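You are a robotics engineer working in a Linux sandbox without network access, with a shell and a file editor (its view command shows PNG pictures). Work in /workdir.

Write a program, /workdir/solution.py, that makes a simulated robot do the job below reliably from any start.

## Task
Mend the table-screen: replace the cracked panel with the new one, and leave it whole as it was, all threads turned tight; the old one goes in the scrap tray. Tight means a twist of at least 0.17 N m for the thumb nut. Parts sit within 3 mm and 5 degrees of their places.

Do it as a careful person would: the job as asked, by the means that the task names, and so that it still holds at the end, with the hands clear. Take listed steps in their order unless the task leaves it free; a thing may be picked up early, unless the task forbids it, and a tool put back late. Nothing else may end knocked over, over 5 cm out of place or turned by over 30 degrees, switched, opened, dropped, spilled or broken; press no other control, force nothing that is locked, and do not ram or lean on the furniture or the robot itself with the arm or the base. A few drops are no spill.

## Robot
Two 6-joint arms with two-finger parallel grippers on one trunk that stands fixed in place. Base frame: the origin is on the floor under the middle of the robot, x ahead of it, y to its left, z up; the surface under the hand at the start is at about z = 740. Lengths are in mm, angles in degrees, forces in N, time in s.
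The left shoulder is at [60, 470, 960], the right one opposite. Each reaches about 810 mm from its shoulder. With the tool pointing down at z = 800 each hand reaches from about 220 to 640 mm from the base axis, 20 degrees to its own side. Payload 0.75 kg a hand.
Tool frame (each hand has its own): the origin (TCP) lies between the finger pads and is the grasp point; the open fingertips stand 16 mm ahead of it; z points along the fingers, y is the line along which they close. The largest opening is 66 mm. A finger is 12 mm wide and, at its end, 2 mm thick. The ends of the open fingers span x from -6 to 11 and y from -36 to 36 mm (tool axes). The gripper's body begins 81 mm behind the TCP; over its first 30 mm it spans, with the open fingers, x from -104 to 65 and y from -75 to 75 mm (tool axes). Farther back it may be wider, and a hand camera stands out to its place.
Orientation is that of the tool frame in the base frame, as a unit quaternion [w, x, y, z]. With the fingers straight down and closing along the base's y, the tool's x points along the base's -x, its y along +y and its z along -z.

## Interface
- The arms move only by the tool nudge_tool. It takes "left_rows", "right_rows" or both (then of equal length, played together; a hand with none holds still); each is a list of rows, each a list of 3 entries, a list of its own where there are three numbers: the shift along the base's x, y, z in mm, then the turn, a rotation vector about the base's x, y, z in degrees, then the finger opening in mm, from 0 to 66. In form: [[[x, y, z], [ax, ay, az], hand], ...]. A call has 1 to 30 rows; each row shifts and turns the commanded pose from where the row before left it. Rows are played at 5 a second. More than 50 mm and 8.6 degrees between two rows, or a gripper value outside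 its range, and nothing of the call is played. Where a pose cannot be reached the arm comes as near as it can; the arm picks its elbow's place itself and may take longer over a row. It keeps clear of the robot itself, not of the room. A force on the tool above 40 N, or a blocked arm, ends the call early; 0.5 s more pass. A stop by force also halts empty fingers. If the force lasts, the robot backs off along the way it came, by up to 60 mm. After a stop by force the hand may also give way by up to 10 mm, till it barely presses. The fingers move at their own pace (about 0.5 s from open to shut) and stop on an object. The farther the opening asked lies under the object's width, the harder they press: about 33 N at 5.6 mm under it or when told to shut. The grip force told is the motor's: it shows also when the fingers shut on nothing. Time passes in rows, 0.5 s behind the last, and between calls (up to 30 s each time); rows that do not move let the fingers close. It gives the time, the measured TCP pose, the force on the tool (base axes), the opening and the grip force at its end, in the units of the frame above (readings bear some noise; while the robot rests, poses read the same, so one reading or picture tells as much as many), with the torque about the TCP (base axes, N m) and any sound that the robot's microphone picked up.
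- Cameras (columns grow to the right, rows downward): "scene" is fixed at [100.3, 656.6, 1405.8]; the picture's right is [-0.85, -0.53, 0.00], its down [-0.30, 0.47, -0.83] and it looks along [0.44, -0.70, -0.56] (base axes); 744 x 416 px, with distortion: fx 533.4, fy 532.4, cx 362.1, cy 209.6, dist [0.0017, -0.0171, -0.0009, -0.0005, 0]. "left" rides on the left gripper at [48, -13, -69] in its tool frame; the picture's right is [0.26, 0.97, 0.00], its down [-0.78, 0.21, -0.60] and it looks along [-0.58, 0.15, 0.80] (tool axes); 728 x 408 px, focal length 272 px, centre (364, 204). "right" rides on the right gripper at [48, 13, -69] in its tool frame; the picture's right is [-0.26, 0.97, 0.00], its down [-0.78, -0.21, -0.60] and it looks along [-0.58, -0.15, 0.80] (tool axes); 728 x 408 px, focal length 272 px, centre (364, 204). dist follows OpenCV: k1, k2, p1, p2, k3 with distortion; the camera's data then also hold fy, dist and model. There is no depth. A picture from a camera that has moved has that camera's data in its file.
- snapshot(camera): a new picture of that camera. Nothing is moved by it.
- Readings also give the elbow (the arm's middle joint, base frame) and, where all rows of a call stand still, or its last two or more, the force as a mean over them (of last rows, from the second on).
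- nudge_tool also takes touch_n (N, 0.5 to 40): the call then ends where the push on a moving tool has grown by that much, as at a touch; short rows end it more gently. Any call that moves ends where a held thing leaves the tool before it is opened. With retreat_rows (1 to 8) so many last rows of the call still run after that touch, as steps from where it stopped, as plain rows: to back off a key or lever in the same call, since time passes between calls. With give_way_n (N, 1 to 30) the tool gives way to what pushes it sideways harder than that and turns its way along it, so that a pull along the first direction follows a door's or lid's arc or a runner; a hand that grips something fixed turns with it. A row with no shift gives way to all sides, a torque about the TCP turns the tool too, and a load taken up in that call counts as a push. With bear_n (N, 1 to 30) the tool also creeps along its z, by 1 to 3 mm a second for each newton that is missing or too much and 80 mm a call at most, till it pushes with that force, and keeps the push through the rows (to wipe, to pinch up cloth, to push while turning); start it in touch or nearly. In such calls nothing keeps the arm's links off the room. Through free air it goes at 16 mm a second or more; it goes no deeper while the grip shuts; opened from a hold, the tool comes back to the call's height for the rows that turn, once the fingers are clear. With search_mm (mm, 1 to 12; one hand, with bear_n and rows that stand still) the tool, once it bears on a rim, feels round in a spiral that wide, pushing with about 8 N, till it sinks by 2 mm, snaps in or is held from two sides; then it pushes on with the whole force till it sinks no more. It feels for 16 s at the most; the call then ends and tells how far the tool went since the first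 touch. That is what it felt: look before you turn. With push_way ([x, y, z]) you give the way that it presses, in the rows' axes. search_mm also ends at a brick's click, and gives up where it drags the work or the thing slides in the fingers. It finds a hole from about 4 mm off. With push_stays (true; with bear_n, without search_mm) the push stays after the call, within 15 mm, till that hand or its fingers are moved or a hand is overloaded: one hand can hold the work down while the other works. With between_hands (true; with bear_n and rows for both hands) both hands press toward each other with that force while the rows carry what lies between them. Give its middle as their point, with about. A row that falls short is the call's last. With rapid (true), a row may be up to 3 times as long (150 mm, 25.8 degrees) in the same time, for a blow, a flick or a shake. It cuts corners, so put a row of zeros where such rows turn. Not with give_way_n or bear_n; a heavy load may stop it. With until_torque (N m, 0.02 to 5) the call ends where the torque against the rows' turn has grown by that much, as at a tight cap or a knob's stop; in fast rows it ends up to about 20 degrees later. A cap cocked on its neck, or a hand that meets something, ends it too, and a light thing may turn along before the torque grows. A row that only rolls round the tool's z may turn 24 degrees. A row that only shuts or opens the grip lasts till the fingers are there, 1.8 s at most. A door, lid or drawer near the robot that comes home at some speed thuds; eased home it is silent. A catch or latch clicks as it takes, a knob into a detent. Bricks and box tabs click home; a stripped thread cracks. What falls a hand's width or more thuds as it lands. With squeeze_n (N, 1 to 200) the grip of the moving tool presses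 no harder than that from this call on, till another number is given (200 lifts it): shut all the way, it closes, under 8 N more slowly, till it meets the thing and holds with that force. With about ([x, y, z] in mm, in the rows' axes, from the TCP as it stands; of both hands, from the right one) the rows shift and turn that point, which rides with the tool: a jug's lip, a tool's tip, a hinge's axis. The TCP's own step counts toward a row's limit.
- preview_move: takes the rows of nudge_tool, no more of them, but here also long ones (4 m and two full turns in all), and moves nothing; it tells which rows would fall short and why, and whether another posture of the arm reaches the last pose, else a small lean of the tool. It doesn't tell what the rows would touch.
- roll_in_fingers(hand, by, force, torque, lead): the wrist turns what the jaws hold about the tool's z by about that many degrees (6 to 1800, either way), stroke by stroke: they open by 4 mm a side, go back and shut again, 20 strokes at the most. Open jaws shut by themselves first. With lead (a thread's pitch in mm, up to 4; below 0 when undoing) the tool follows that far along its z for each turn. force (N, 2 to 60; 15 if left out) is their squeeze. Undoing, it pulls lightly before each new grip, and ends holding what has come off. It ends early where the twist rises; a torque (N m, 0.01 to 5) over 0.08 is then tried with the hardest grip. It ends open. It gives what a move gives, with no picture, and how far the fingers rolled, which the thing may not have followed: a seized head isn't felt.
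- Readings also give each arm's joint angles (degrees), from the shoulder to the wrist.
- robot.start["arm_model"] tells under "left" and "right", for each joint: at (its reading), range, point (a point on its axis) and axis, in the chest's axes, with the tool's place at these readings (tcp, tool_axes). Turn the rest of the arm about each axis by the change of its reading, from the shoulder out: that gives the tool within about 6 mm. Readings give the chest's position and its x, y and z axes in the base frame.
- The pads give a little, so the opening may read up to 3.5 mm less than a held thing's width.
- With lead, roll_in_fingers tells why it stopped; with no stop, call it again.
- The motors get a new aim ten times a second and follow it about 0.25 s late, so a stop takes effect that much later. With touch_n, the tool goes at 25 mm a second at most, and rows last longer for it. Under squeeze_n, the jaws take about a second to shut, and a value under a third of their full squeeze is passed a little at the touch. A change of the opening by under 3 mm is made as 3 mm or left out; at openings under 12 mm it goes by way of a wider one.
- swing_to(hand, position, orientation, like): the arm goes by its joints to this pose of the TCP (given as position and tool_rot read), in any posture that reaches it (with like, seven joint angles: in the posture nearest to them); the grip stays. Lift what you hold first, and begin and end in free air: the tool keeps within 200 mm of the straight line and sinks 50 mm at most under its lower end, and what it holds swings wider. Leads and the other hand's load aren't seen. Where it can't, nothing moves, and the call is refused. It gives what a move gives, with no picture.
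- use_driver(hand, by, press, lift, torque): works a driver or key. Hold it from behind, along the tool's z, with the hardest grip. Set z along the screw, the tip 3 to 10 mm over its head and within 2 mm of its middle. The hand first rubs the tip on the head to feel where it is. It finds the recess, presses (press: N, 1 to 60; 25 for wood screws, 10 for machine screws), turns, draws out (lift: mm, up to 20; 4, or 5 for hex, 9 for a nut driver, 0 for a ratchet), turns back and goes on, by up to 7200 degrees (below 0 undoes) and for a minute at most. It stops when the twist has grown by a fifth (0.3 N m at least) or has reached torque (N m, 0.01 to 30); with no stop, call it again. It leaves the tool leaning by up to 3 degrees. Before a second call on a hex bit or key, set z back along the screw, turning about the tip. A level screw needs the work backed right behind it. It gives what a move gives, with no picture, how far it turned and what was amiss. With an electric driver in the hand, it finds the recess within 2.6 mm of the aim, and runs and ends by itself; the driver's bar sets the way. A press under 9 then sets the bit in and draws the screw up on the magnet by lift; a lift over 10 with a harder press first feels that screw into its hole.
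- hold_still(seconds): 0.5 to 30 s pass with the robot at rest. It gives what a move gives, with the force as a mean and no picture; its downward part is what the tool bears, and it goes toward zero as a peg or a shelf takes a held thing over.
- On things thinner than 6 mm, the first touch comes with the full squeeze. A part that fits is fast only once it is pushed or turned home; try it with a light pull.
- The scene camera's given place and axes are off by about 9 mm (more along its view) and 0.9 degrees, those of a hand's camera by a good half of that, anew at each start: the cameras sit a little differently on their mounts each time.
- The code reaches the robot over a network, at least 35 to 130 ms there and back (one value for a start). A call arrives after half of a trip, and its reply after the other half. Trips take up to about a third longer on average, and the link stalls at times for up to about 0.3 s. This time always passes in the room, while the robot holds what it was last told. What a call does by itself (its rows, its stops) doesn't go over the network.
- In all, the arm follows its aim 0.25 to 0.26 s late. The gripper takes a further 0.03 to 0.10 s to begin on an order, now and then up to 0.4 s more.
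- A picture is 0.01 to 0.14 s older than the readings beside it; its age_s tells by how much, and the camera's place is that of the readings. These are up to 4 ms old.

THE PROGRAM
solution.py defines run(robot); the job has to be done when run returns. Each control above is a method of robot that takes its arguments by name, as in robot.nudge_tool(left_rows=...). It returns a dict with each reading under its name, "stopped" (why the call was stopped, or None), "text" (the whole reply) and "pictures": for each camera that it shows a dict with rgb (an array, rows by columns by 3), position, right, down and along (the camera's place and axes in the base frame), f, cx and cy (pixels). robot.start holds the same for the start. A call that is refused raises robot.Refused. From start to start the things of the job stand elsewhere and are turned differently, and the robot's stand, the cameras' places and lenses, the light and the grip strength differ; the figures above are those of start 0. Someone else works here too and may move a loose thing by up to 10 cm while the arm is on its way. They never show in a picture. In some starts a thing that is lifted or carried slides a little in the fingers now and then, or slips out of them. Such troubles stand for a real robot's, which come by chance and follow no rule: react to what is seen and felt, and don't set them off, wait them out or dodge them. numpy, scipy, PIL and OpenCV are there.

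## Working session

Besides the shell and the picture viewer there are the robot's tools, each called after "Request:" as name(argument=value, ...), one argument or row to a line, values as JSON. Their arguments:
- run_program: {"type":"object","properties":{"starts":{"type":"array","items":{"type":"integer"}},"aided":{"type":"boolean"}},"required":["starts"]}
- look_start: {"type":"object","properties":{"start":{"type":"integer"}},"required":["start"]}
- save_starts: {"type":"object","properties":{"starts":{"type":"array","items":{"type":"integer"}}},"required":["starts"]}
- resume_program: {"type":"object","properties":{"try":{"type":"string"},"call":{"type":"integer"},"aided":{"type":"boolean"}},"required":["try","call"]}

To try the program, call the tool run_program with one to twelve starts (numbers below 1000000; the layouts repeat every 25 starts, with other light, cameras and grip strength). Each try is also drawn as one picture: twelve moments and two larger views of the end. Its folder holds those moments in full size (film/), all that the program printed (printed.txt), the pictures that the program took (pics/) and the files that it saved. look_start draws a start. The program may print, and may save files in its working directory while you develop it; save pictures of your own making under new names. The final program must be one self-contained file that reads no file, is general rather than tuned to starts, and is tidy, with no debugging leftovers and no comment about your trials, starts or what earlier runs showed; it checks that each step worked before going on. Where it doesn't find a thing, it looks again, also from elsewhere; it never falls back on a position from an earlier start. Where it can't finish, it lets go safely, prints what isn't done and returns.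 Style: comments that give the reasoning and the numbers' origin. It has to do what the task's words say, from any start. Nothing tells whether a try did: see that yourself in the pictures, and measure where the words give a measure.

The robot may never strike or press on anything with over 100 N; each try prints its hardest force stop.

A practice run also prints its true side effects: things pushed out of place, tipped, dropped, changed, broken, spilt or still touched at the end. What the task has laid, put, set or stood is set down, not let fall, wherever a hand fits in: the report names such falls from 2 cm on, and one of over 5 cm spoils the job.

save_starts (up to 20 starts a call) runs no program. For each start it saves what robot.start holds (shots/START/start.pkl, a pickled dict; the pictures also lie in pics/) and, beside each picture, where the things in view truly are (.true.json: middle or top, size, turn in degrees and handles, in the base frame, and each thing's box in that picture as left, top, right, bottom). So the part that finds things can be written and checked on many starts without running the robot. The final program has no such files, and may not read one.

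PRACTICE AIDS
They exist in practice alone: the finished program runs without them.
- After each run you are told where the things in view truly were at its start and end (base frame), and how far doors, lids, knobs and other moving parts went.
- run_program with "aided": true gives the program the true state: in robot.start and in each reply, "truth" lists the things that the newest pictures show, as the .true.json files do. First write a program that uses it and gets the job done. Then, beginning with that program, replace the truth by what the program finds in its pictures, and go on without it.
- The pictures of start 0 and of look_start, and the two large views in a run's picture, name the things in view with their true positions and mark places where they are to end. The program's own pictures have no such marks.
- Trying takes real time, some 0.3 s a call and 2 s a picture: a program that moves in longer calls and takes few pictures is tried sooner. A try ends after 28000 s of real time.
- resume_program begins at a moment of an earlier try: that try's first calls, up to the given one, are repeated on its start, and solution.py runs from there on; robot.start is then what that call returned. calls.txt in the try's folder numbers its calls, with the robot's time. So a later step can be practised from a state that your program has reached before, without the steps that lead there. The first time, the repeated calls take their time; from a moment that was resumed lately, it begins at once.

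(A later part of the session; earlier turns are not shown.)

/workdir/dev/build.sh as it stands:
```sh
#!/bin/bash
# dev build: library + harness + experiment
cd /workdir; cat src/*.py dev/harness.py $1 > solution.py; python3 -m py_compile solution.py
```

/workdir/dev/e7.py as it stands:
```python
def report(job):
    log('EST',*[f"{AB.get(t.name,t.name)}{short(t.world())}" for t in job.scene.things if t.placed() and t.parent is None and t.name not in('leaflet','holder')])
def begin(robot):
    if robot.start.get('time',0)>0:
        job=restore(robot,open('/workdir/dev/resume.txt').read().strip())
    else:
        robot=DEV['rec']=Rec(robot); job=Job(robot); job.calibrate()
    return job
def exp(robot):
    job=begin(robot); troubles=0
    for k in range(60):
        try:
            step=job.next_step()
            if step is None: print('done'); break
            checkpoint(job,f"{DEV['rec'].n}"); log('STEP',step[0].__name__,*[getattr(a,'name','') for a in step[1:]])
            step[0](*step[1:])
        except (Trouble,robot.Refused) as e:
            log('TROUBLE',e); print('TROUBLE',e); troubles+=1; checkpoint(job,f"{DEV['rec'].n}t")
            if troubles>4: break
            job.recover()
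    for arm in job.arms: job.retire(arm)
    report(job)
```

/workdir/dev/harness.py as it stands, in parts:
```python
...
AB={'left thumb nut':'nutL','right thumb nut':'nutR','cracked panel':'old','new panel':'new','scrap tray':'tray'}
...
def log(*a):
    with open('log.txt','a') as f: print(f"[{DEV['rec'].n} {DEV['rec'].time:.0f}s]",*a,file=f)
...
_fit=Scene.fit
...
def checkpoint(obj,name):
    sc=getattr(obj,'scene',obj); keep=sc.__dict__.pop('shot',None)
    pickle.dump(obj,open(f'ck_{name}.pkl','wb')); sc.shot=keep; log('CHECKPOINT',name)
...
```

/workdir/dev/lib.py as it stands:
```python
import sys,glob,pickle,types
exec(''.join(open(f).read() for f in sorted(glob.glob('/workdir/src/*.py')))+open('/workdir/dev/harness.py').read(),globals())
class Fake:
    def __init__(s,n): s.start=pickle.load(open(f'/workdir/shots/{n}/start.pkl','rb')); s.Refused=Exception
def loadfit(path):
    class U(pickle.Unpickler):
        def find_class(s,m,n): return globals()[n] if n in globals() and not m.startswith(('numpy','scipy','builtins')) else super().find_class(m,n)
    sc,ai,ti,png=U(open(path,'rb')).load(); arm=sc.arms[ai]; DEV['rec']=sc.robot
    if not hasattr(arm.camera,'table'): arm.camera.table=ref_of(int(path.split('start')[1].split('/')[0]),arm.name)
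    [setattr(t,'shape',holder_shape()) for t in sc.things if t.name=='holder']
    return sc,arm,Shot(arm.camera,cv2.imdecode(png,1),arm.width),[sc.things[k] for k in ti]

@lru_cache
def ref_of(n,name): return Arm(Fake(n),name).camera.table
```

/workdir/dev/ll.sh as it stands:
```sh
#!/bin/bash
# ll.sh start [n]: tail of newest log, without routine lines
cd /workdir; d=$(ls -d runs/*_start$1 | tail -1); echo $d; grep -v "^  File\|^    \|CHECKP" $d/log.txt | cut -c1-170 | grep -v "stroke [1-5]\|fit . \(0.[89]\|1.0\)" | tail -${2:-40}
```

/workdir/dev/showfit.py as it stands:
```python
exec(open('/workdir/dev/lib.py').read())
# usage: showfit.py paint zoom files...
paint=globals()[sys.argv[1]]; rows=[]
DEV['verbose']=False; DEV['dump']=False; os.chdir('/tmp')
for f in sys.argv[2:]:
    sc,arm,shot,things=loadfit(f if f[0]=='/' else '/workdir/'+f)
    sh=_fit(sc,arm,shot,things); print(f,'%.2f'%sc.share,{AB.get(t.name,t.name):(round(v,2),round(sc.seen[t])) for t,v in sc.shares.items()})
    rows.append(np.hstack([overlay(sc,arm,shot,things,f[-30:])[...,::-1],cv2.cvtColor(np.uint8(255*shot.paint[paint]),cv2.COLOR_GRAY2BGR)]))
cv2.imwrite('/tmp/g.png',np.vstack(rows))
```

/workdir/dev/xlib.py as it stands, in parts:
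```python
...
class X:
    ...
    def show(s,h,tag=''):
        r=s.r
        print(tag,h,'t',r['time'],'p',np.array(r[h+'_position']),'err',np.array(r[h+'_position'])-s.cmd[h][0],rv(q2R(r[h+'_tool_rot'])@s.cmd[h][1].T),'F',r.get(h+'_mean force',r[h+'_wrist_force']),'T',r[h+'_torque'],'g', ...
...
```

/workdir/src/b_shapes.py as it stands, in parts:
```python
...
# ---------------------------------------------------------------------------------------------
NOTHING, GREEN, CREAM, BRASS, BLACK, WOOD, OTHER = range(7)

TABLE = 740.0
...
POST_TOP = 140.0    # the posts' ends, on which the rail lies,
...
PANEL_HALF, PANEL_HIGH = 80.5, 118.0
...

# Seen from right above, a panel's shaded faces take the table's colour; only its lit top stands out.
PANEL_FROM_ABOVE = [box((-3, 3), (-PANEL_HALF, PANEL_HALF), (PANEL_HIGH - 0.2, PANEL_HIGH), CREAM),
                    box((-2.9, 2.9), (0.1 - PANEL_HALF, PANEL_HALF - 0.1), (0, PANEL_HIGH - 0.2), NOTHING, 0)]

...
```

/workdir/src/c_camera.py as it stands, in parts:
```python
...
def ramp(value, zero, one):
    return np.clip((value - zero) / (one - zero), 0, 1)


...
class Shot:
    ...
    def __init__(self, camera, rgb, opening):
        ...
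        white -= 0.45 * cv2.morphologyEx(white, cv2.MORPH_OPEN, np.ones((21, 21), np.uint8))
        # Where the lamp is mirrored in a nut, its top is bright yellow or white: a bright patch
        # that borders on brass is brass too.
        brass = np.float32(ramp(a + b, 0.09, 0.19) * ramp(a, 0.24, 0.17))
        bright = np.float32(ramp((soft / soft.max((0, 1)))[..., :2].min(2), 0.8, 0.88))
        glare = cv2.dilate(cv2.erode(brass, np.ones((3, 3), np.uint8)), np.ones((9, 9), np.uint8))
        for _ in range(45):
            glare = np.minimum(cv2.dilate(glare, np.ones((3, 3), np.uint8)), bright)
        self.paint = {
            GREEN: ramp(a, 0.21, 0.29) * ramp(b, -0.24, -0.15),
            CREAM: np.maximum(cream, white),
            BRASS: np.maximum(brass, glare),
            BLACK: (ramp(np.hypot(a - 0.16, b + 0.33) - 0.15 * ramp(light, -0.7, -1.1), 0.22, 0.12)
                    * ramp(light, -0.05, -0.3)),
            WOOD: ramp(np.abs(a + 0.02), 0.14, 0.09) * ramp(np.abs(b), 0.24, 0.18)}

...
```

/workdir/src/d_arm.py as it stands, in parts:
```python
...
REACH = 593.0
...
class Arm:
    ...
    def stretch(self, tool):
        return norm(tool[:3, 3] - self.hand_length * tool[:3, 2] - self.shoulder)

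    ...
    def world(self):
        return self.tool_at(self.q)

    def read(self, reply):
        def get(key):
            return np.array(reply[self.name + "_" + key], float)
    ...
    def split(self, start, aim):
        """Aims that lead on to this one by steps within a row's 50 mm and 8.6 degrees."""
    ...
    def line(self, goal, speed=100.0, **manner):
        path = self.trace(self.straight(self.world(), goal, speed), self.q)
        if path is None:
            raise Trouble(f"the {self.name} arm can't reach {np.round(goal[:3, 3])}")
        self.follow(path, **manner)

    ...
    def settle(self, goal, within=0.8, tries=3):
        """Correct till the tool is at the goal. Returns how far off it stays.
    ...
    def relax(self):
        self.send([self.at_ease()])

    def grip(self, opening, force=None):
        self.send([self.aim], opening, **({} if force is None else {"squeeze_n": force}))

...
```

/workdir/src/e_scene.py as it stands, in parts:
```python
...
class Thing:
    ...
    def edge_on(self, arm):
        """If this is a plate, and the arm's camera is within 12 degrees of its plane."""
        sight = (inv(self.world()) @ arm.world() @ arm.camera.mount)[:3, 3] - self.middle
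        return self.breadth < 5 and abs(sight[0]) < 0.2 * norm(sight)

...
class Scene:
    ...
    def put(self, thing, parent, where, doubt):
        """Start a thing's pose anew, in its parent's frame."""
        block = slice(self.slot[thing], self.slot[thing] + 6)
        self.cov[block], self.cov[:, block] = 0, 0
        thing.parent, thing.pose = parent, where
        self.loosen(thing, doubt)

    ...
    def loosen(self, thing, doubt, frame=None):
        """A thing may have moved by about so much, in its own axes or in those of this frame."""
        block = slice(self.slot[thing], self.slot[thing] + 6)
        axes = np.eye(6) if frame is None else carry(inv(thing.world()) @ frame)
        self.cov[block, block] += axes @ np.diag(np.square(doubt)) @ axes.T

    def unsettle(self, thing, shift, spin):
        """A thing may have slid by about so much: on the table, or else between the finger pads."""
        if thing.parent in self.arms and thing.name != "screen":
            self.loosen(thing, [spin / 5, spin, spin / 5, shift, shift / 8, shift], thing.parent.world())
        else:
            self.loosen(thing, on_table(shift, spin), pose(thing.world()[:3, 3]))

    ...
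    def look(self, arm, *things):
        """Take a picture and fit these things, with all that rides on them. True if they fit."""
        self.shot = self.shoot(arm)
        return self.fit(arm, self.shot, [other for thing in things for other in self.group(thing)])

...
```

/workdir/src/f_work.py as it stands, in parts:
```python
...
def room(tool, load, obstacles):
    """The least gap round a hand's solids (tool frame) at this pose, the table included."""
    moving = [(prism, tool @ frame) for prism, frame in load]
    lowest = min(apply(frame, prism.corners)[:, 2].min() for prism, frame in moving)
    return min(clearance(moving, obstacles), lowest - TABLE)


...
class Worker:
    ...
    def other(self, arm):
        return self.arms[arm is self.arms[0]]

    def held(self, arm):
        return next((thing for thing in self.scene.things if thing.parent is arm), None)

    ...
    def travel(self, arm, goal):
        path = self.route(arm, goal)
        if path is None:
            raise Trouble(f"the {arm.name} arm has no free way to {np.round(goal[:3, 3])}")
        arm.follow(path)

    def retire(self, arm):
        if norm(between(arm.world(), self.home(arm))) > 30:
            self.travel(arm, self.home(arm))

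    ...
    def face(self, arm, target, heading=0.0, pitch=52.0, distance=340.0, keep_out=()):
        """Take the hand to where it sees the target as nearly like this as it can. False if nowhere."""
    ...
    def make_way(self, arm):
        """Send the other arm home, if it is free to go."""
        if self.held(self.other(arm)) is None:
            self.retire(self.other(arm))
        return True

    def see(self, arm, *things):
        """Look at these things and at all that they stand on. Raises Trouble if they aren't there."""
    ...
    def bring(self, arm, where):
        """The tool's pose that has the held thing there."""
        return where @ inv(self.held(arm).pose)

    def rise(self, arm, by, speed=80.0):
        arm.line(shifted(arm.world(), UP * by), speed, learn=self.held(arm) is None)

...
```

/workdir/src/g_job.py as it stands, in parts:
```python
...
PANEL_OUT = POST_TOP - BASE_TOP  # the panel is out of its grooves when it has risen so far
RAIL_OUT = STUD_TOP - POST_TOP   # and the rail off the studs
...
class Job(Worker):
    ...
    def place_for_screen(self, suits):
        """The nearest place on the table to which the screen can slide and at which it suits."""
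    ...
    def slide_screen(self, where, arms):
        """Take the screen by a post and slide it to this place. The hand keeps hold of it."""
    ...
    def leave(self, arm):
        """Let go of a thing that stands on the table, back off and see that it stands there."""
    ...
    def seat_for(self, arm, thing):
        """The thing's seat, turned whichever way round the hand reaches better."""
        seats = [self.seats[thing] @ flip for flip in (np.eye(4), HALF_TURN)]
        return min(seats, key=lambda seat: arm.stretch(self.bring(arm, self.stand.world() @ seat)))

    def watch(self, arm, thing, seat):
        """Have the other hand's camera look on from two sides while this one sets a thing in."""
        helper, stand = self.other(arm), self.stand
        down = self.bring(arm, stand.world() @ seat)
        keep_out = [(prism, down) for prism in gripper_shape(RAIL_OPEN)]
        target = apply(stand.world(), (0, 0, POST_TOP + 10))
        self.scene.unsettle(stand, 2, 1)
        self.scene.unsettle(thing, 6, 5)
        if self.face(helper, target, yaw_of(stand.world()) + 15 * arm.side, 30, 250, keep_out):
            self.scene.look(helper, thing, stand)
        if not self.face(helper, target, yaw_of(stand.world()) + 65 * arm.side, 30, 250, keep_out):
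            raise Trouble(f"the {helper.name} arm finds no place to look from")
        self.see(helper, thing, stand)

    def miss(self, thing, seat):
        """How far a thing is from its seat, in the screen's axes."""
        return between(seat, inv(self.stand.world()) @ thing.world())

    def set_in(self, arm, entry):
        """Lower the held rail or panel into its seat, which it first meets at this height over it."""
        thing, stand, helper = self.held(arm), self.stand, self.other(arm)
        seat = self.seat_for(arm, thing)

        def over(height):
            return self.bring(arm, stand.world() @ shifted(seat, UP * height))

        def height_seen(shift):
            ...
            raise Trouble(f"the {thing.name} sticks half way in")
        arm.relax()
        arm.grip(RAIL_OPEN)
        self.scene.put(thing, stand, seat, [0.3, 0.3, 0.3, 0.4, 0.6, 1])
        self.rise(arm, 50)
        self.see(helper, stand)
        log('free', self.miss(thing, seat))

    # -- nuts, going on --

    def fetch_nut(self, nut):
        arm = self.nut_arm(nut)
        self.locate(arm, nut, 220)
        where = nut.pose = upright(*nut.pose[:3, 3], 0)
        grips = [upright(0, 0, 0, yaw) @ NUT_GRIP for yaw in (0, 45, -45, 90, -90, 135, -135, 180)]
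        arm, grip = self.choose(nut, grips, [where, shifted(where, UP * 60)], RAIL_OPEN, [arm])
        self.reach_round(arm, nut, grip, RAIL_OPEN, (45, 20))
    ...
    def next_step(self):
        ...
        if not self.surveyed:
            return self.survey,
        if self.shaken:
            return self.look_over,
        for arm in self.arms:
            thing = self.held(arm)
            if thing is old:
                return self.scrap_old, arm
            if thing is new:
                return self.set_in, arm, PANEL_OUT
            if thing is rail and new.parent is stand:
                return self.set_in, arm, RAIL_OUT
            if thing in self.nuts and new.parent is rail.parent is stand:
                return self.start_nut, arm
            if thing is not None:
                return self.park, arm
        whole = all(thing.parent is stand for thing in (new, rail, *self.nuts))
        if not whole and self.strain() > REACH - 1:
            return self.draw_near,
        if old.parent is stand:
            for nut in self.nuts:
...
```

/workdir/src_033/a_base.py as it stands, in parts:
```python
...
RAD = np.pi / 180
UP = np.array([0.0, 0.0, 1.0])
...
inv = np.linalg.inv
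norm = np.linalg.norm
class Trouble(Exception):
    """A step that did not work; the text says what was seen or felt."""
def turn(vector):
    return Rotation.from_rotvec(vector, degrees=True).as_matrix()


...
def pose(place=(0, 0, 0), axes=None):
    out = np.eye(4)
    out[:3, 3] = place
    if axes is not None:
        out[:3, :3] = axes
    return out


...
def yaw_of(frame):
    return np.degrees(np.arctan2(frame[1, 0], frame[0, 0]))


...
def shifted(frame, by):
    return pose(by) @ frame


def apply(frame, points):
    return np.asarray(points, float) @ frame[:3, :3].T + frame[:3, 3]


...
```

View /tmp/g.png

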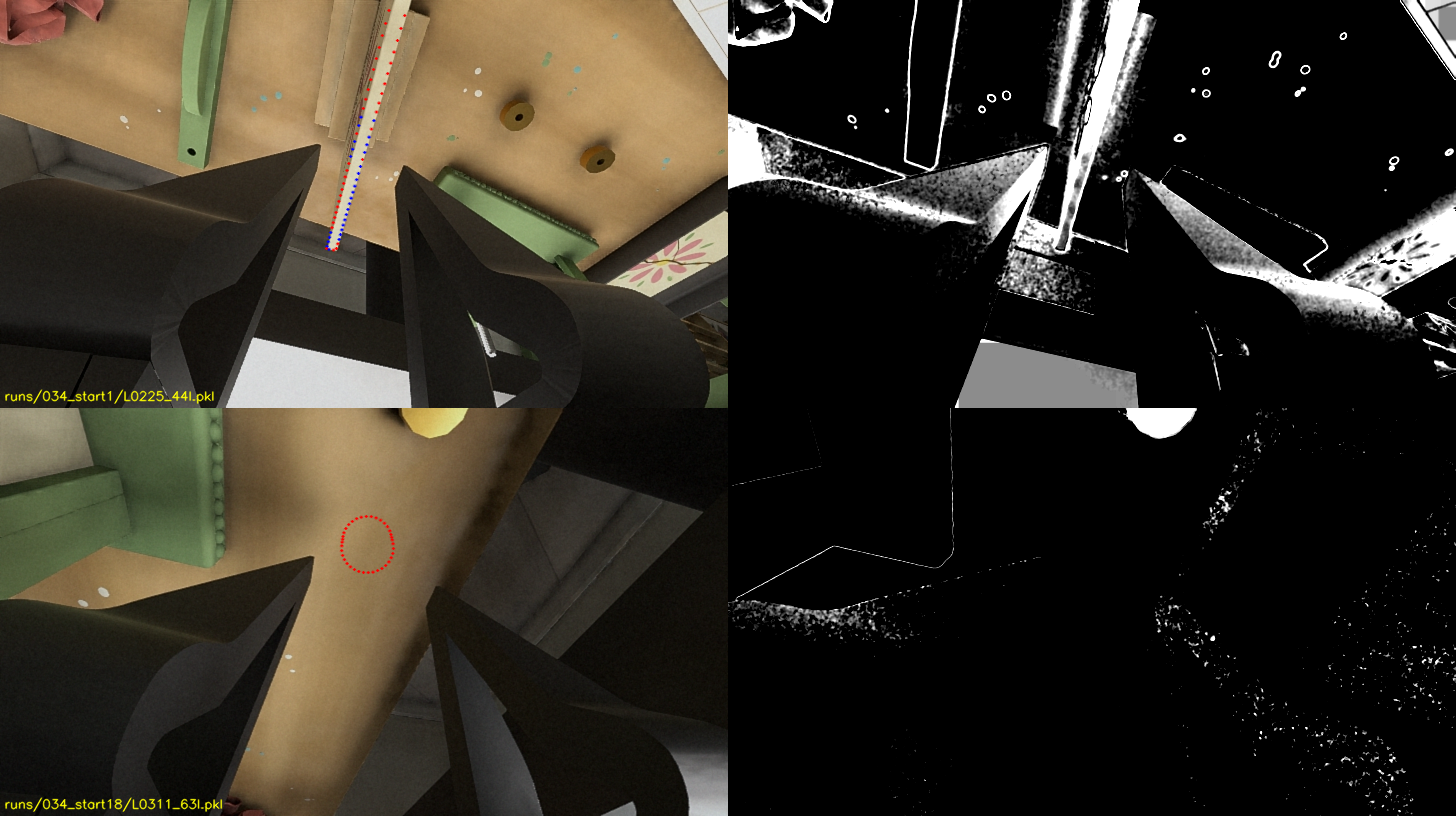

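```bash
cd /workdir; cat > dev/ed.py <<'E'
def sub(p,old,new,cnt=1):
    s=open(p).read(); assert s.count(old)>=1,(p,old[:60]); assert cnt==0 or s.count(old)==cnt,(p,old[:60],s.count(old)); open(p,'w').write(s.replace(old,new))
def span(p,a,b,new):
    s=open(p).read(); i=s.index(a); j=s.index(b,i) if b else len(s); open(p,'w').write(s[:i]+new+s[j:])
B,C,A,S,W,J=['/workdir/src/%s.py'%n for n in('b_shapes','c_camera','d_arm','e_scene','f_work','g_job')]
E
python3 - <<'E'
exec(open('dev/ed.py').read())
sub(B,'NOTHING, GREEN, CREAM, BRASS, BLACK, WOOD, OTHER = range(7)','NOTHING, GREEN, CREAM, BRASS, BLACK, WOOD, OTHER, STRIPE = range(8)')
sub(B,'(PANEL_HIGH - 0.2, PANEL_HIGH), CREAM)','(PANEL_HIGH - 0.2, PANEL_HIGH), STRIPE)')
sub(C,'''        self.paint = {
''','''        # A panel's top, up to 30 px wide, has 1.5 times the blue of the table or the holder beside it.
        stripe = cv2.morphologyEx(np.float32(blue), cv2.MORPH_TOPHAT, np.ones((35, 35), np.uint8))
        self.paint = {
            STRIPE: ramp(stripe, 0.15, 0.4) * ramp(blue, 0.0, 0.25),
''')
sub(W,'lowest - TABLE)','lowest - TABLE + 2)')
sub(W,'''the table included."""''','''the table included, which it may touch."""''')
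span(J,'    def watch(self','    def miss(','''    def watch(self, arm, thing, seat):
        """Have the other hand's camera look on from two sides while this one sets a thing in."""
        helper, stand = self.other(arm), self.stand
        keep_out = [(prism, self.bring(arm, stand.world() @ shifted(seat, UP * height)))
                    for prism in gripper_shape(RAIL_OPEN) for height in (0, 60)]
        target = apply(stand.world(), (0, 25 * helper.side, POST_TOP - 10))
        helper.grip(66)
        self.scene.unsettle(stand, 2, 1)
        self.scene.unsettle(thing, 6, 5)
        if self.face(helper, target, yaw_of(stand.world()) + 15 * arm.side, 30, 250, keep_out):
            self.scene.look(helper, thing, stand)
        if not self.face(helper, target, yaw_of(stand.world()) + 60 * arm.side, 30, 250, keep_out):
            raise Trouble(f"the {helper.name} arm finds no place to look from")
        self.see(helper, thing, stand)

''')
span(J,'    def set_in(self','    # -- nuts, going on --','''    def set_in(self, arm):
        """Lower the held rail onto its studs, or the held panel into its grooves."""
        thing, stand, helper = self.held(arm), self.stand, self.other(arm)
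        seat = self.seat_for(arm, thing)
        # The round tips of the studs guide the rail. The panel has only 1 mm of play either way, so it
        # is tilted: its near corner goes in first, well inside, and is slid out to the groove's back.
        entry, tilt, inside, outside = (RAIL_OUT, 0, 0, 0) if thing is self.rail else (PANEL_OUT, 4, -4, 2.5)
        corners = np.array([[0, side * PANEL_HALF, seat[2, 3]] for side in (helper.side, arm.side)])

        def over(height, tilt=0, out=0, across=0, swing=0):
            """The tool's pose for the near corner at this height, and the far one raised or swung."""
            axes = turn([arm.side * tilt, 0, swing / (2 * PANEL_HALF * RAD)])
            corner = pose(corners[0] + [across, helper.side * out, height], axes)
            return self.bring(arm, stand.world() @ corner @ pose(-corners[0]) @ seat)

        def heights(shift):
            """Look how high both corners are, after the screen may have been pushed so far."""
            self.scene.loosen(thing, [1, 1, 0.5, 0.3, 0.5, 0.5])
            self.scene.unsettle(stand, shift, shift / 2)
            self.see(helper, thing, stand)
            out = apply(inv(stand.world()) @ thing.world() @ inv(seat), corners)[:, 2] - seat[2, 3]
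            log('seen', self.miss(thing, seat), out)
            return out

        # It is first held before the screen, as it may hang lower in the fingers than it was taken.
        self.make_way(arm)
        if norm(self.miss(thing, seat)[3:5]) > 10:
            if arm.stretch(over(entry + 14)) > REACH + 3:
                self.retire(arm)
                self.leave(self.slide_screen(
                    self.place_for_screen(lambda: arm.stretch(over(entry + 14)) < REACH - 8), [helper]))
            self.travel(arm, over(entry + 14, across=-35))
        self.watch(arm, thing, seat)
        if norm(self.miss(thing, seat)[3:5]) > 10:
            if arm.stretch(over(entry + 14)) > REACH + 3:
                raise Trouble(f"the {thing.name} has slid, and its seat is out of reach")
            arm.line(over(entry + 12, across=self.miss(thing, seat)[3]), 40)
            arm.line(over(entry + 12), 40)
        if heights(0.3).max() > entry - 4:
            # The camera tells the way across to about 1 mm; tries after the second go round that.
            for across in (0, 0, 1.3, -1.3, 2.3, -2.3):
                arm.settle(over(entry + 5, tilt, inside, across), 0.8, 2)
                heights(0.3)
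                arm.settle(over(entry + 5, tilt, inside, across), 0.6, 4)
                arm.line(over(entry - 6, tilt, inside, across), 12, learn=False)
                if heights(0.7)[0] < entry - 3:
                    break
            else:
                raise Trouble(f"the {thing.name} doesn't go in")
            for swing in (0, 0, 1.5, -1.5, 2.7, -2.7):
                arm.line(over(entry - 6, tilt, outside, 0, swing), 10, learn=False)
                arm.line(over(entry - 10, 0, 0.8 * outside, 0, swing), 6, learn=False)
                if heights(1).max() < entry - 5:
                    break
            else:
                arm.line(over(entry + 10), 20)
                raise Trouble(f"the {thing.name} goes in at one end only")
        for height in (entry / 2, -2, -8, -16):
            arm.line(over(min(height, self.miss(thing, seat)[5])), 30, learn=False)
            left = heights(2).max()
            if left < 2:
                break
        arm.relax()
        if left > 15:
            raise Trouble(f"the {thing.name} sticks half way in")
        arm.grip(RAIL_OPEN)
        self.scene.put(thing, stand, seat, [0.5, 0.3, 0.3, 0.4, 0.6, 2])
        self.rise(arm, 50)
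        self.see(helper, stand)
        log('free', self.miss(thing, seat))

''')
sub(J,'return self.set_in, arm, PANEL_OUT','return self.set_in, arm')
span(J,'            if thing is new:\n','            if thing in self.nuts and','''            if thing is new or (thing is rail and new.parent is stand):
                return self.set_in, arm
''')
sub('dev/lib.py',"    [setattr(t,'shape'","    [setattr(t,'shape'")
E
export OMP_NUM_THREADS=1; python3 dev/showfit.py STRIPE runs/034_start1/L0225*.pkl runs/033_start15/L0210_42l.pkl runs/033_start5/L0232_44l.pkl; cat > /tmp/t.py <<'E'
exec(open('/workdir/dev/lib.py').read())
DEV['verbose']=False; DEV['dump']=False
for f in sorted(glob.glob('/workdir/runs/03[034]_*/L*.pkl')):
    import pickle
    sc,arm,shot,things=loadfit(f) if True else None
    ps=[t for t in things if t.breadth<5 and t.edge_on(arm) and abs((inv(t.world())@arm.world()@arm.camera.mount)[1,3])<100]
    if ps and not any(t.name=='rail' for t in things):
        _fit(sc,arm,shot,things); print(f[14:],'%.2f'%sc.share,{AB.get(t.name,t.name):(round(float(v),2),round(sc.seen[t])) for t,v in sc.shares.items() if sc.seen[t]},'%.1f'%sc.surprise)
E
python3 /tmp/t.py
```

```text
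runs/034_start1/L0225_44l.pkl 1.00 {'new': (np.float64(1.0), 66), 'holder': (np.float64(0.0), 0)}
runs/033_start15/L0210_42l.pkl 1.00 {'new': (np.float64(1.0), 50), 'holder': (np.float64(0.0), 0)}
runs/033_start5/L0232_44l.pkl 0.94 {'new': (np.float64(0.94), 64), 'holder': (np.float64(0.0), 0)}
033_start15/L0189_38r.pkl 0.87 {'screen': (0.7, 46), 'old': (1.0, 59)} 1.5
033_start15/L0210_42l.pkl 1.00 {'new': (1.0, 50)} 1.0
033_start15/L0219_44l.pkl 1.00 {'new': (1.0, 50)} 1.3
033_start15/L0228_46l.pkl 0.98 {'new': (0.98, 50)} 1.0
033_start2/L0216_39r.pkl 0.96 {'screen': (0.93, 32), 'old': (0.98, 51)} 2.1
033_start3/L0197_42r.pkl 0.96 {'screen': (0.9, 48), 'old': (1.0, 65)} 2.2
033_start3/L0217_45l.pkl 0.93 {'new': (0.93, 44)} 0.8
033_start5/L0211_40r.pkl 0.91 {'screen': (0.85, 36), 'old': (0.96, 51)} 1.5
033_start5/L0232_44l.pkl 0.94 {'new': (0.94, 64)} 0.8
033_start5/L0243_46l.pkl 0.89 {'new': (0.89, 63)} 0.8
034_start1/L0204_40r.pkl 0.92 {'screen': (0.82, 23), 'old': (0.96, 48)} 1.7
034_start1/L0225_44l.pkl 1.00 {'new': (1.0, 66)} 1.0
034_start1/L0226_45l.pkl 1.00 {'new': (1.0, 66)} 1.1
034_start1/L0238_48l.pkl 1.00 {'new': (1.0, 66)} 1.0
034_start1/L0239_49l.pkl 1.00 {'new': (1.0, 67)} 1.1
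034_start1/L0251_52l.pkl 1.00 {'new': (1.0, 66)} 1.1
034_start1/L0252_53l.pkl 1.00 {'new': (1.0, 66)} 1.0
034_start1/L0264_56l.pkl 1.00 {'new': (1.0, 66)} 1.0
034_start1/L0265_57l.pkl 1.00 {'new': (1.0, 67)} 0.9
034_start1/L0277_60l.pkl 1.00 {'new': (1.0, 66)} 0.9
034_start1/L0278_61l.pkl 1.00 {'new': (1.0, 66)} 0.9
034_start12/L0210_41r.pkl 1.00 {'screen': (0.99, 34), 'old': (1.0, 38)} 1.1
034_start12/L0234_45l.pkl 1.00 {'new': (1.0, 53)} 0.6
034_start15/L0191_39r.pkl 0.87 {'screen': (0.71, 46), 'old': (1.0, 59)} 1.5
034_start15/L0213_43l.pkl 1.00 {'new': (1.0, 52)} 0.9
034_start18/L0212_41r.pkl 0.93 {'screen': (0.81, 27), 'old': (1.0, 49)} 1.9
034_start18/L0235_45l.pkl 0.54 {'new': (0.54, 63)} 0.5
034_start3/L0208_42r.pkl 0.93 {'screen': (0.85, 52), 'old': (1.0, 64)} 2.0
034_start3/L0231_46l.pkl 0.89 {'new': (0.89, 44)} 0.7
```

View /tmp/g.png

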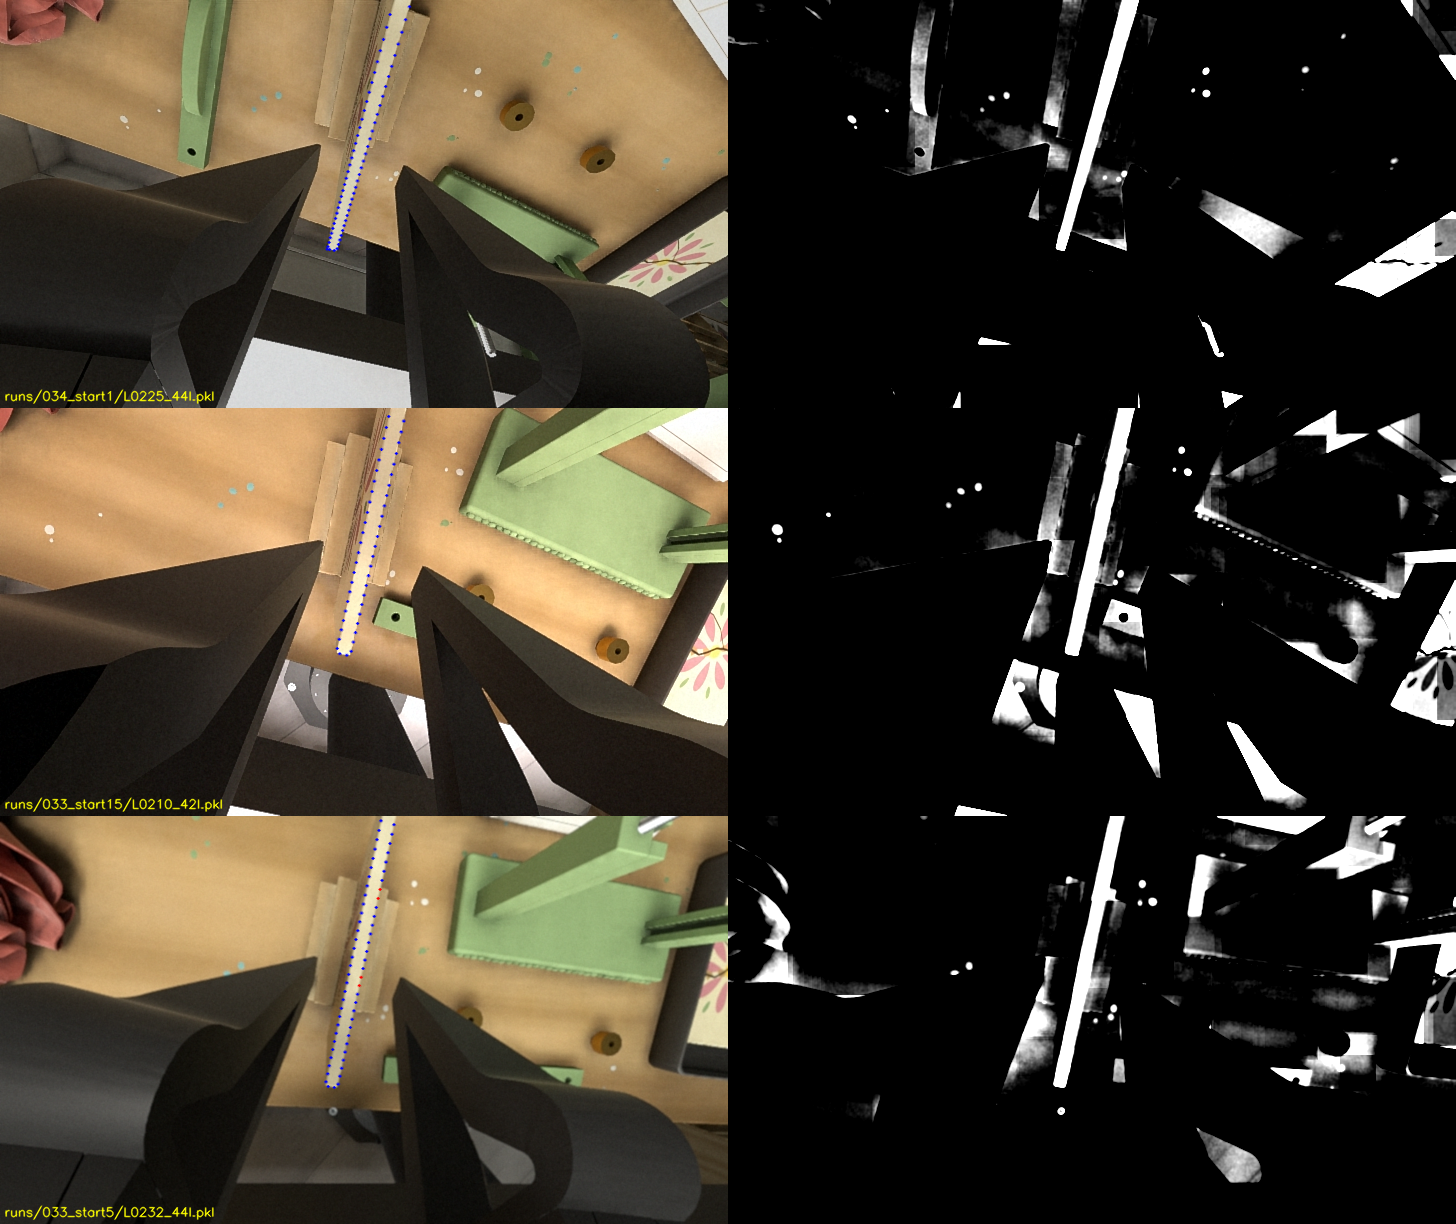

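```bash
cd /workdir; export OMP_NUM_THREADS=1; python3 dev/showfit.py STRIPE runs/034_start18/L0235_45l.pkl; python3 - <<'E'
import cv2
im=cv2.imread('/tmp/g.png'); cv2.imwrite('/tmp/g.png',cv2.resize(cv2.hconcat([im[:300,240:500],im[:300,968:1228]]),None,fx=2,fy=2))
E
```

```text
runs/034_start18/L0235_45l.pkl 0.54 {'new': (np.float64(0.54), 63), 'holder': (np.float64(0.0), 0)}
```

View /tmp/g.png

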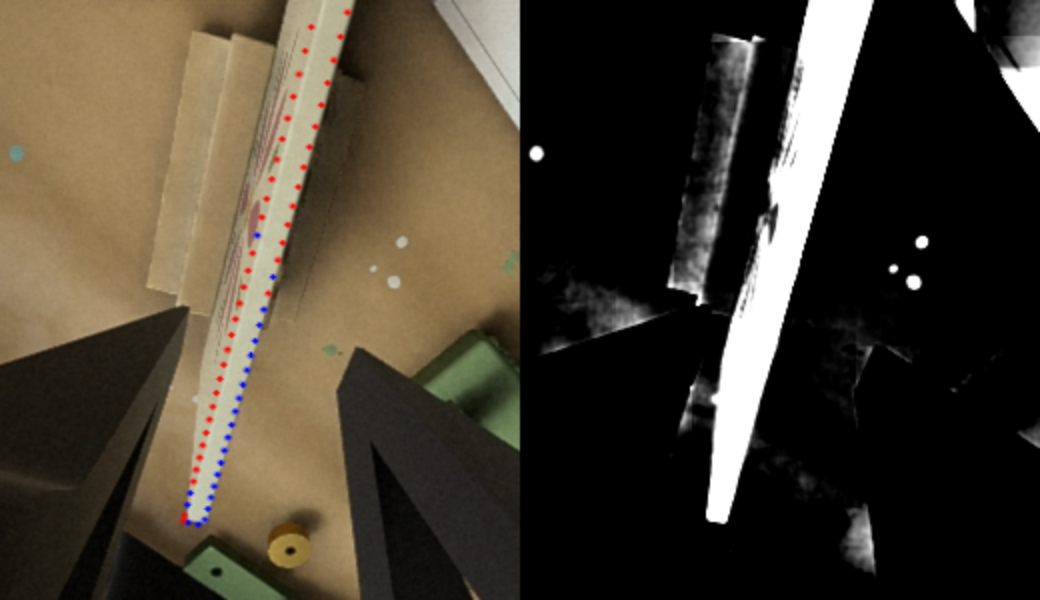

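```bash
cd /workdir; export OMP_NUM_THREADS=1; python3 - <<'E'
exec(open('dev/ed.py').read())
sub(B,'(0, PANEL_HIGH - 0.2), NOTHING, 0)]','(0, PANEL_HIGH - 0.2), OTHER, 0)]')
sub(B,"# Seen from right above, a panel's shaded faces take the table's colour; only its lit top stands out.","# Seen from right above, a panel's face may look like the table or like the panel's top; only the\n# top's other edge is sure to show.")
E
python3 /tmp/t.py | awk '{printf "%s %s %s| ",$1,$2,$NF} END{print ""}' | sed 's/.pkl//g'; ls runs/034_start12/ck_23*; echo /workdir/runs/034_start12/ck_237.pkl > dev/resume.txt; cat > dev/e10.py <<'E'
exec(open('/workdir/dev/e7.py').read().split('def exp')[0])
E
python3 - <<'E'
s=open('/workdir/dev/e7.py').read()
s=s.replace("            checkpoint(job,f\"{DEV['rec'].n}\");","            if step[0].__name__ in STOP and k>0: break\n            checkpoint(job,f\"{DEV['rec'].n}\");")
s=s.replace("def begin(","STOP=open('/workdir/dev/stop.txt').read().split()\ndef begin(")
s=s.replace("    for arm in job.arms: job.retire(arm)","    for arm in job.arms:\n        if not STOP: job.retire(arm)")
open('/workdir/dev/e7.py','w').write(s)
E
rm dev/e10.py; echo fetch_nut > dev/stop.txt; dev/build.sh dev/e7.py
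```

```text
033_start15/L0189_38r 0.93 1.3| 033_start15/L0210_42l 1.00 0.4| 033_start15/L0219_44l 1.00 0.3| 033_start15/L0228_46l 1.00 0.3| 033_start2/L0216_39r 0.96 2.0| 033_start3/L0197_42r 0.93 1.2| 033_start3/L0217_45l 1.00 0.5| 033_start5/L0211_40r 0.92 1.7| 033_start5/L0232_44l 0.88 0.6| 033_start5/L0243_46l 0.82 0.6| 034_start1/L0204_40r 0.90 1.1| 034_start1/L0225_44l 1.00 0.2| 034_start1/L0226_45l 1.00 0.1| 034_start1/L0238_48l 1.00 0.3| 034_start1/L0239_49l 1.00 0.1| 034_start1/L0251_52l 1.00 0.3| 034_start1/L0252_53l 1.00 0.1| 034_start1/L0264_56l 1.00 0.4| 034_start1/L0265_57l 1.00 0.1| 034_start1/L0277_60l 1.00 0.3| 034_start1/L0278_61l 1.00 0.1| 034_start12/L0210_41r 1.00 1.1| 034_start12/L0234_45l 1.00 0.1| 034_start15/L0191_39r 0.91 1.2| 034_start15/L0213_43l 1.00 0.4| 034_start18/L0212_41r 0.97 1.8| 034_start18/L0235_45l 1.00 0.4| 034_start3/L0208_42r 0.89 1.4| 034_start3/L0231_46l 1.00 0.3| 
runs/034_start12/ck_237.pkl
```

Request:
resume_program(
  try="runs/034_start12",
  call=237,
  aided=true,
)

```text
start 12: the program ran to its end; ended at 791 s after 120 calls; force stops 0; side effects: none; picture: runs/035_start12/film.png
truly, at the start (base frame, mm): new panel middle [343.0, 140.0, 807.0], turned -7.0 degrees; crest rail middle [440.0, -55.0, 894.0], turned -90.0 degrees; thumb nut middle [440.0, 33.0, 899.0], turned -90.0 degrees; thumb nut middle [440.0, -143.0, 899.0], turned -90.0 degrees; cracked panel middle [440.0, -55.0, 819.0], turned -90.0 degrees; scrap tray top [398.0, -291.0, 744.0], turned -91.0 degrees; slotted holder middle [343.0, 140.0, 755.0], turned -7.0 degrees; table screen stand middle [440.0, -55.0, 822.0], turned -90.0 degrees; scrap tray middle [398.0, -291.0, 755.0], turned -91.0 degrees; table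 screen leaflet middle [617.0, 27.0, 873.0], turned -89.0 degrees; red t-shirt middle [383.0, 450.0, 770.0], its own corners (two of the hem, then the upper outer ends) [[306.0, 471.0, 742.0], [372.0, 421.0, 745.0], [371.0, 364.0, 741.0], [328.0, 539.0, 741.0]], the middle of its top edge [482.0, 425.0, 749.0], 18% lying open
truly, at the end (base frame, mm): new panel middle [424.0, -34.0, 819.0], turned -89.0 degrees; crest rail middle [423.0, -32.0, 894.0], turned -89.0 degrees; thumb nut middle [317.0, 29.0, 747.0], turned 116.0 degrees; thumb nut middle [317.0, -116.0, 747.0], turned 19.0 degrees; cracked panel middle [398.0, -268.0, 747.0], turned -1.0 degrees; scrap tray top [398.0, -291.0, 744.0], turned -91.0 degrees; table screen stand middle [423.0, -33.0, 822.0], turned -89.0 degrees; slotted holder middle [343.0, 140.0, 755.0], turned -7.0 degrees; table screen leaflet middle [617.0, 27.0, 873.0], turned -89.0 degrees; scrap tray middle [398.0, -291.0, 755.0], turned -91.0 degrees; red t-shirt middle [383.0, 450.0, 770.0], its own corners (two of the hem, then the upper outer ends) [[306.0, 471.0, 742.0], [372.0, 421.0, 745.0], [371.0, 364.0, 741.0], [328.0, 539.0, 741.0]], the middle of its top edge [482.0, 425.0, 749.0], 18% lying open
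TROUBLE the rail doesn't go in
```

```bash
cd /workdir; dev/ll.sh 12 40
```

```text
runs/035_start12
[237 561s] STEP set_in left
[247 592s] seen [  2.69   0.25  -0.11   0.33   4.33 128.09] [124.31 131.86]
[250 595s] seen [  4.04   0.22   0.09  -0.71   5.19 127.39] [121.72 133.06]
[256 604s] seen [  4.11  -0.27  -0.19   1.17   4.23 119.88] [114.11 125.65]
[259 612s] seen [  0.28   0.16  -0.21   0.85  -0.04 106.75] [106.36 107.14]
[261 616s] seen [-0.06 -0.56 -0.09  1.29  0.46 59.65] [59.73 59.57]
[263 621s] seen [-0.18 -0.57  0.1   1.75  1.19 -0.77] [-0.52 -1.03]
[267 626s] free [-0.12 -0.16  0.01  0.18 -0.    0.18]
[267 626s] STEP fetch rail    
[273 648s]   fit r 0.60 rail:0.60/83 s4.1 rail(262.5,-27.5,739.6|-0.0 0.0 -0.4)
[276 656s] STEP set_in right
[282 671s]   fit l 0.76 rail:0.46/38 screen:0.90/54 new:1.00/14 s3.1 rail(37.0,2.4,26.0|126.4 119.8 8.5) screen(424.4,-38.2,739.9|-0.0 -0.5 -0.3)
[285 677s] seen [-2.52 -0.21 -0.25 -2.01  1.21 34.91] [31.36 38.45]
[288 681s] seen [-0.38 -0.48 -0.4  -0.2   1.1  29.3 ] [28.77 29.84]
[292 687s] seen [ 2.34 -1.8  -0.18  1.17  0.82 22.43] [25.72 19.15]
[295 692s] seen [-0.41  0.85 -0.01  0.83  0.79 31.57] [31.   32.15]
[301 700s] seen [ 2.09 -1.08  0.03  0.36  0.94 22.32] [25.26 19.39]
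[304 704s] seen [-0.43  0.53  0.38  0.33 -0.27 30.15] [29.56 30.75]
[308 710s] seen [ 1.79 -1.16 -0.67  2.1   1.42 22.59] [25.11 20.07]
[311 714s] seen [ 0.44 -0.49  0.46 -2.6   0.2  29.64] [30.26 29.02]
[316 721s] seen [ 1.99 -1.37 -0.58 -0.31  1.8  23.35] [26.15 20.55]
[318 724s] seen [-1.66  0.63 -0.52  2.2   2.   28.57] [26.24 30.91]
[322 730s] seen [-0.27 -1.33 -1.4   4.33  4.14 23.06] [22.71 23.41]
[324 733s] seen [ 0.07 -0.32 -0.18 -3.01  1.16 29.69] [29.79 29.6 ]
[328 739s] seen [-1.05 -0.04 -0.85 -1.08  2.34 24.02] [22.55 25.5 ]
[328 739s] TROUBLE the rail doesn't go in
[331 742s] STEP look_over
[333 747s] STEP set_in right
[340 766s] seen [ 0.18  5.11  0.15 -3.52  4.46 27.03] [27.29 26.78]
[342 769s] seen [-0.11  0.49 -0.03 -0.57 -0.65 29.35] [29.19 29.51]
[346 775s] seen [-0.1  -0.98 -0.19  0.62 -0.07 19.81] [19.67 19.95]
[349 780s]   fit l 0.68 rail:0.28/42 screen:0.95/74 new:0.57/30 s3.2 rail(54.5,-0.7,23.3|124.4 123.6 -0.3) screen(424.1,-35.0,739.2|0.0 -0.3 0.2)
[349 780s] seen [ 2.37 -2.26  0.1   0.65 -0.14 15.66] [18.99 12.33]
[351 782s]   fit l 0.69 rail:0.31/43 screen:0.89/74 new:0.73/31 s3.6 rail(54.2,-0.6,22.6|125.5 122.7 -5.4) screen(423.9,-34.6,739.0|0.0 -0.4 0.3)
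[351 782s] seen [ 2.78 -2.38  0.67  1.23 -1.4  15.91] [19.79 12.03]
[353 785s] seen [-0.57  2.33 -0.09  1.87 -0.89  0.4 ] [-0.41  1.2 ]
[357 790s] free [ 0.22  0.04 -0.01  0.25  0.31 -0.36]
[357 790s] EST screen(424.0,-34.8,738.9|0.0 -0.3 0.2) nutL(319.3,27.1,740.1|-0.0 -0.0 179.8) nutR(318.8,-118.2,740.1|-0.0 0.0 179.8) tray(397.3,-294.7,740.2|-0.0 -0.0 -1.
```

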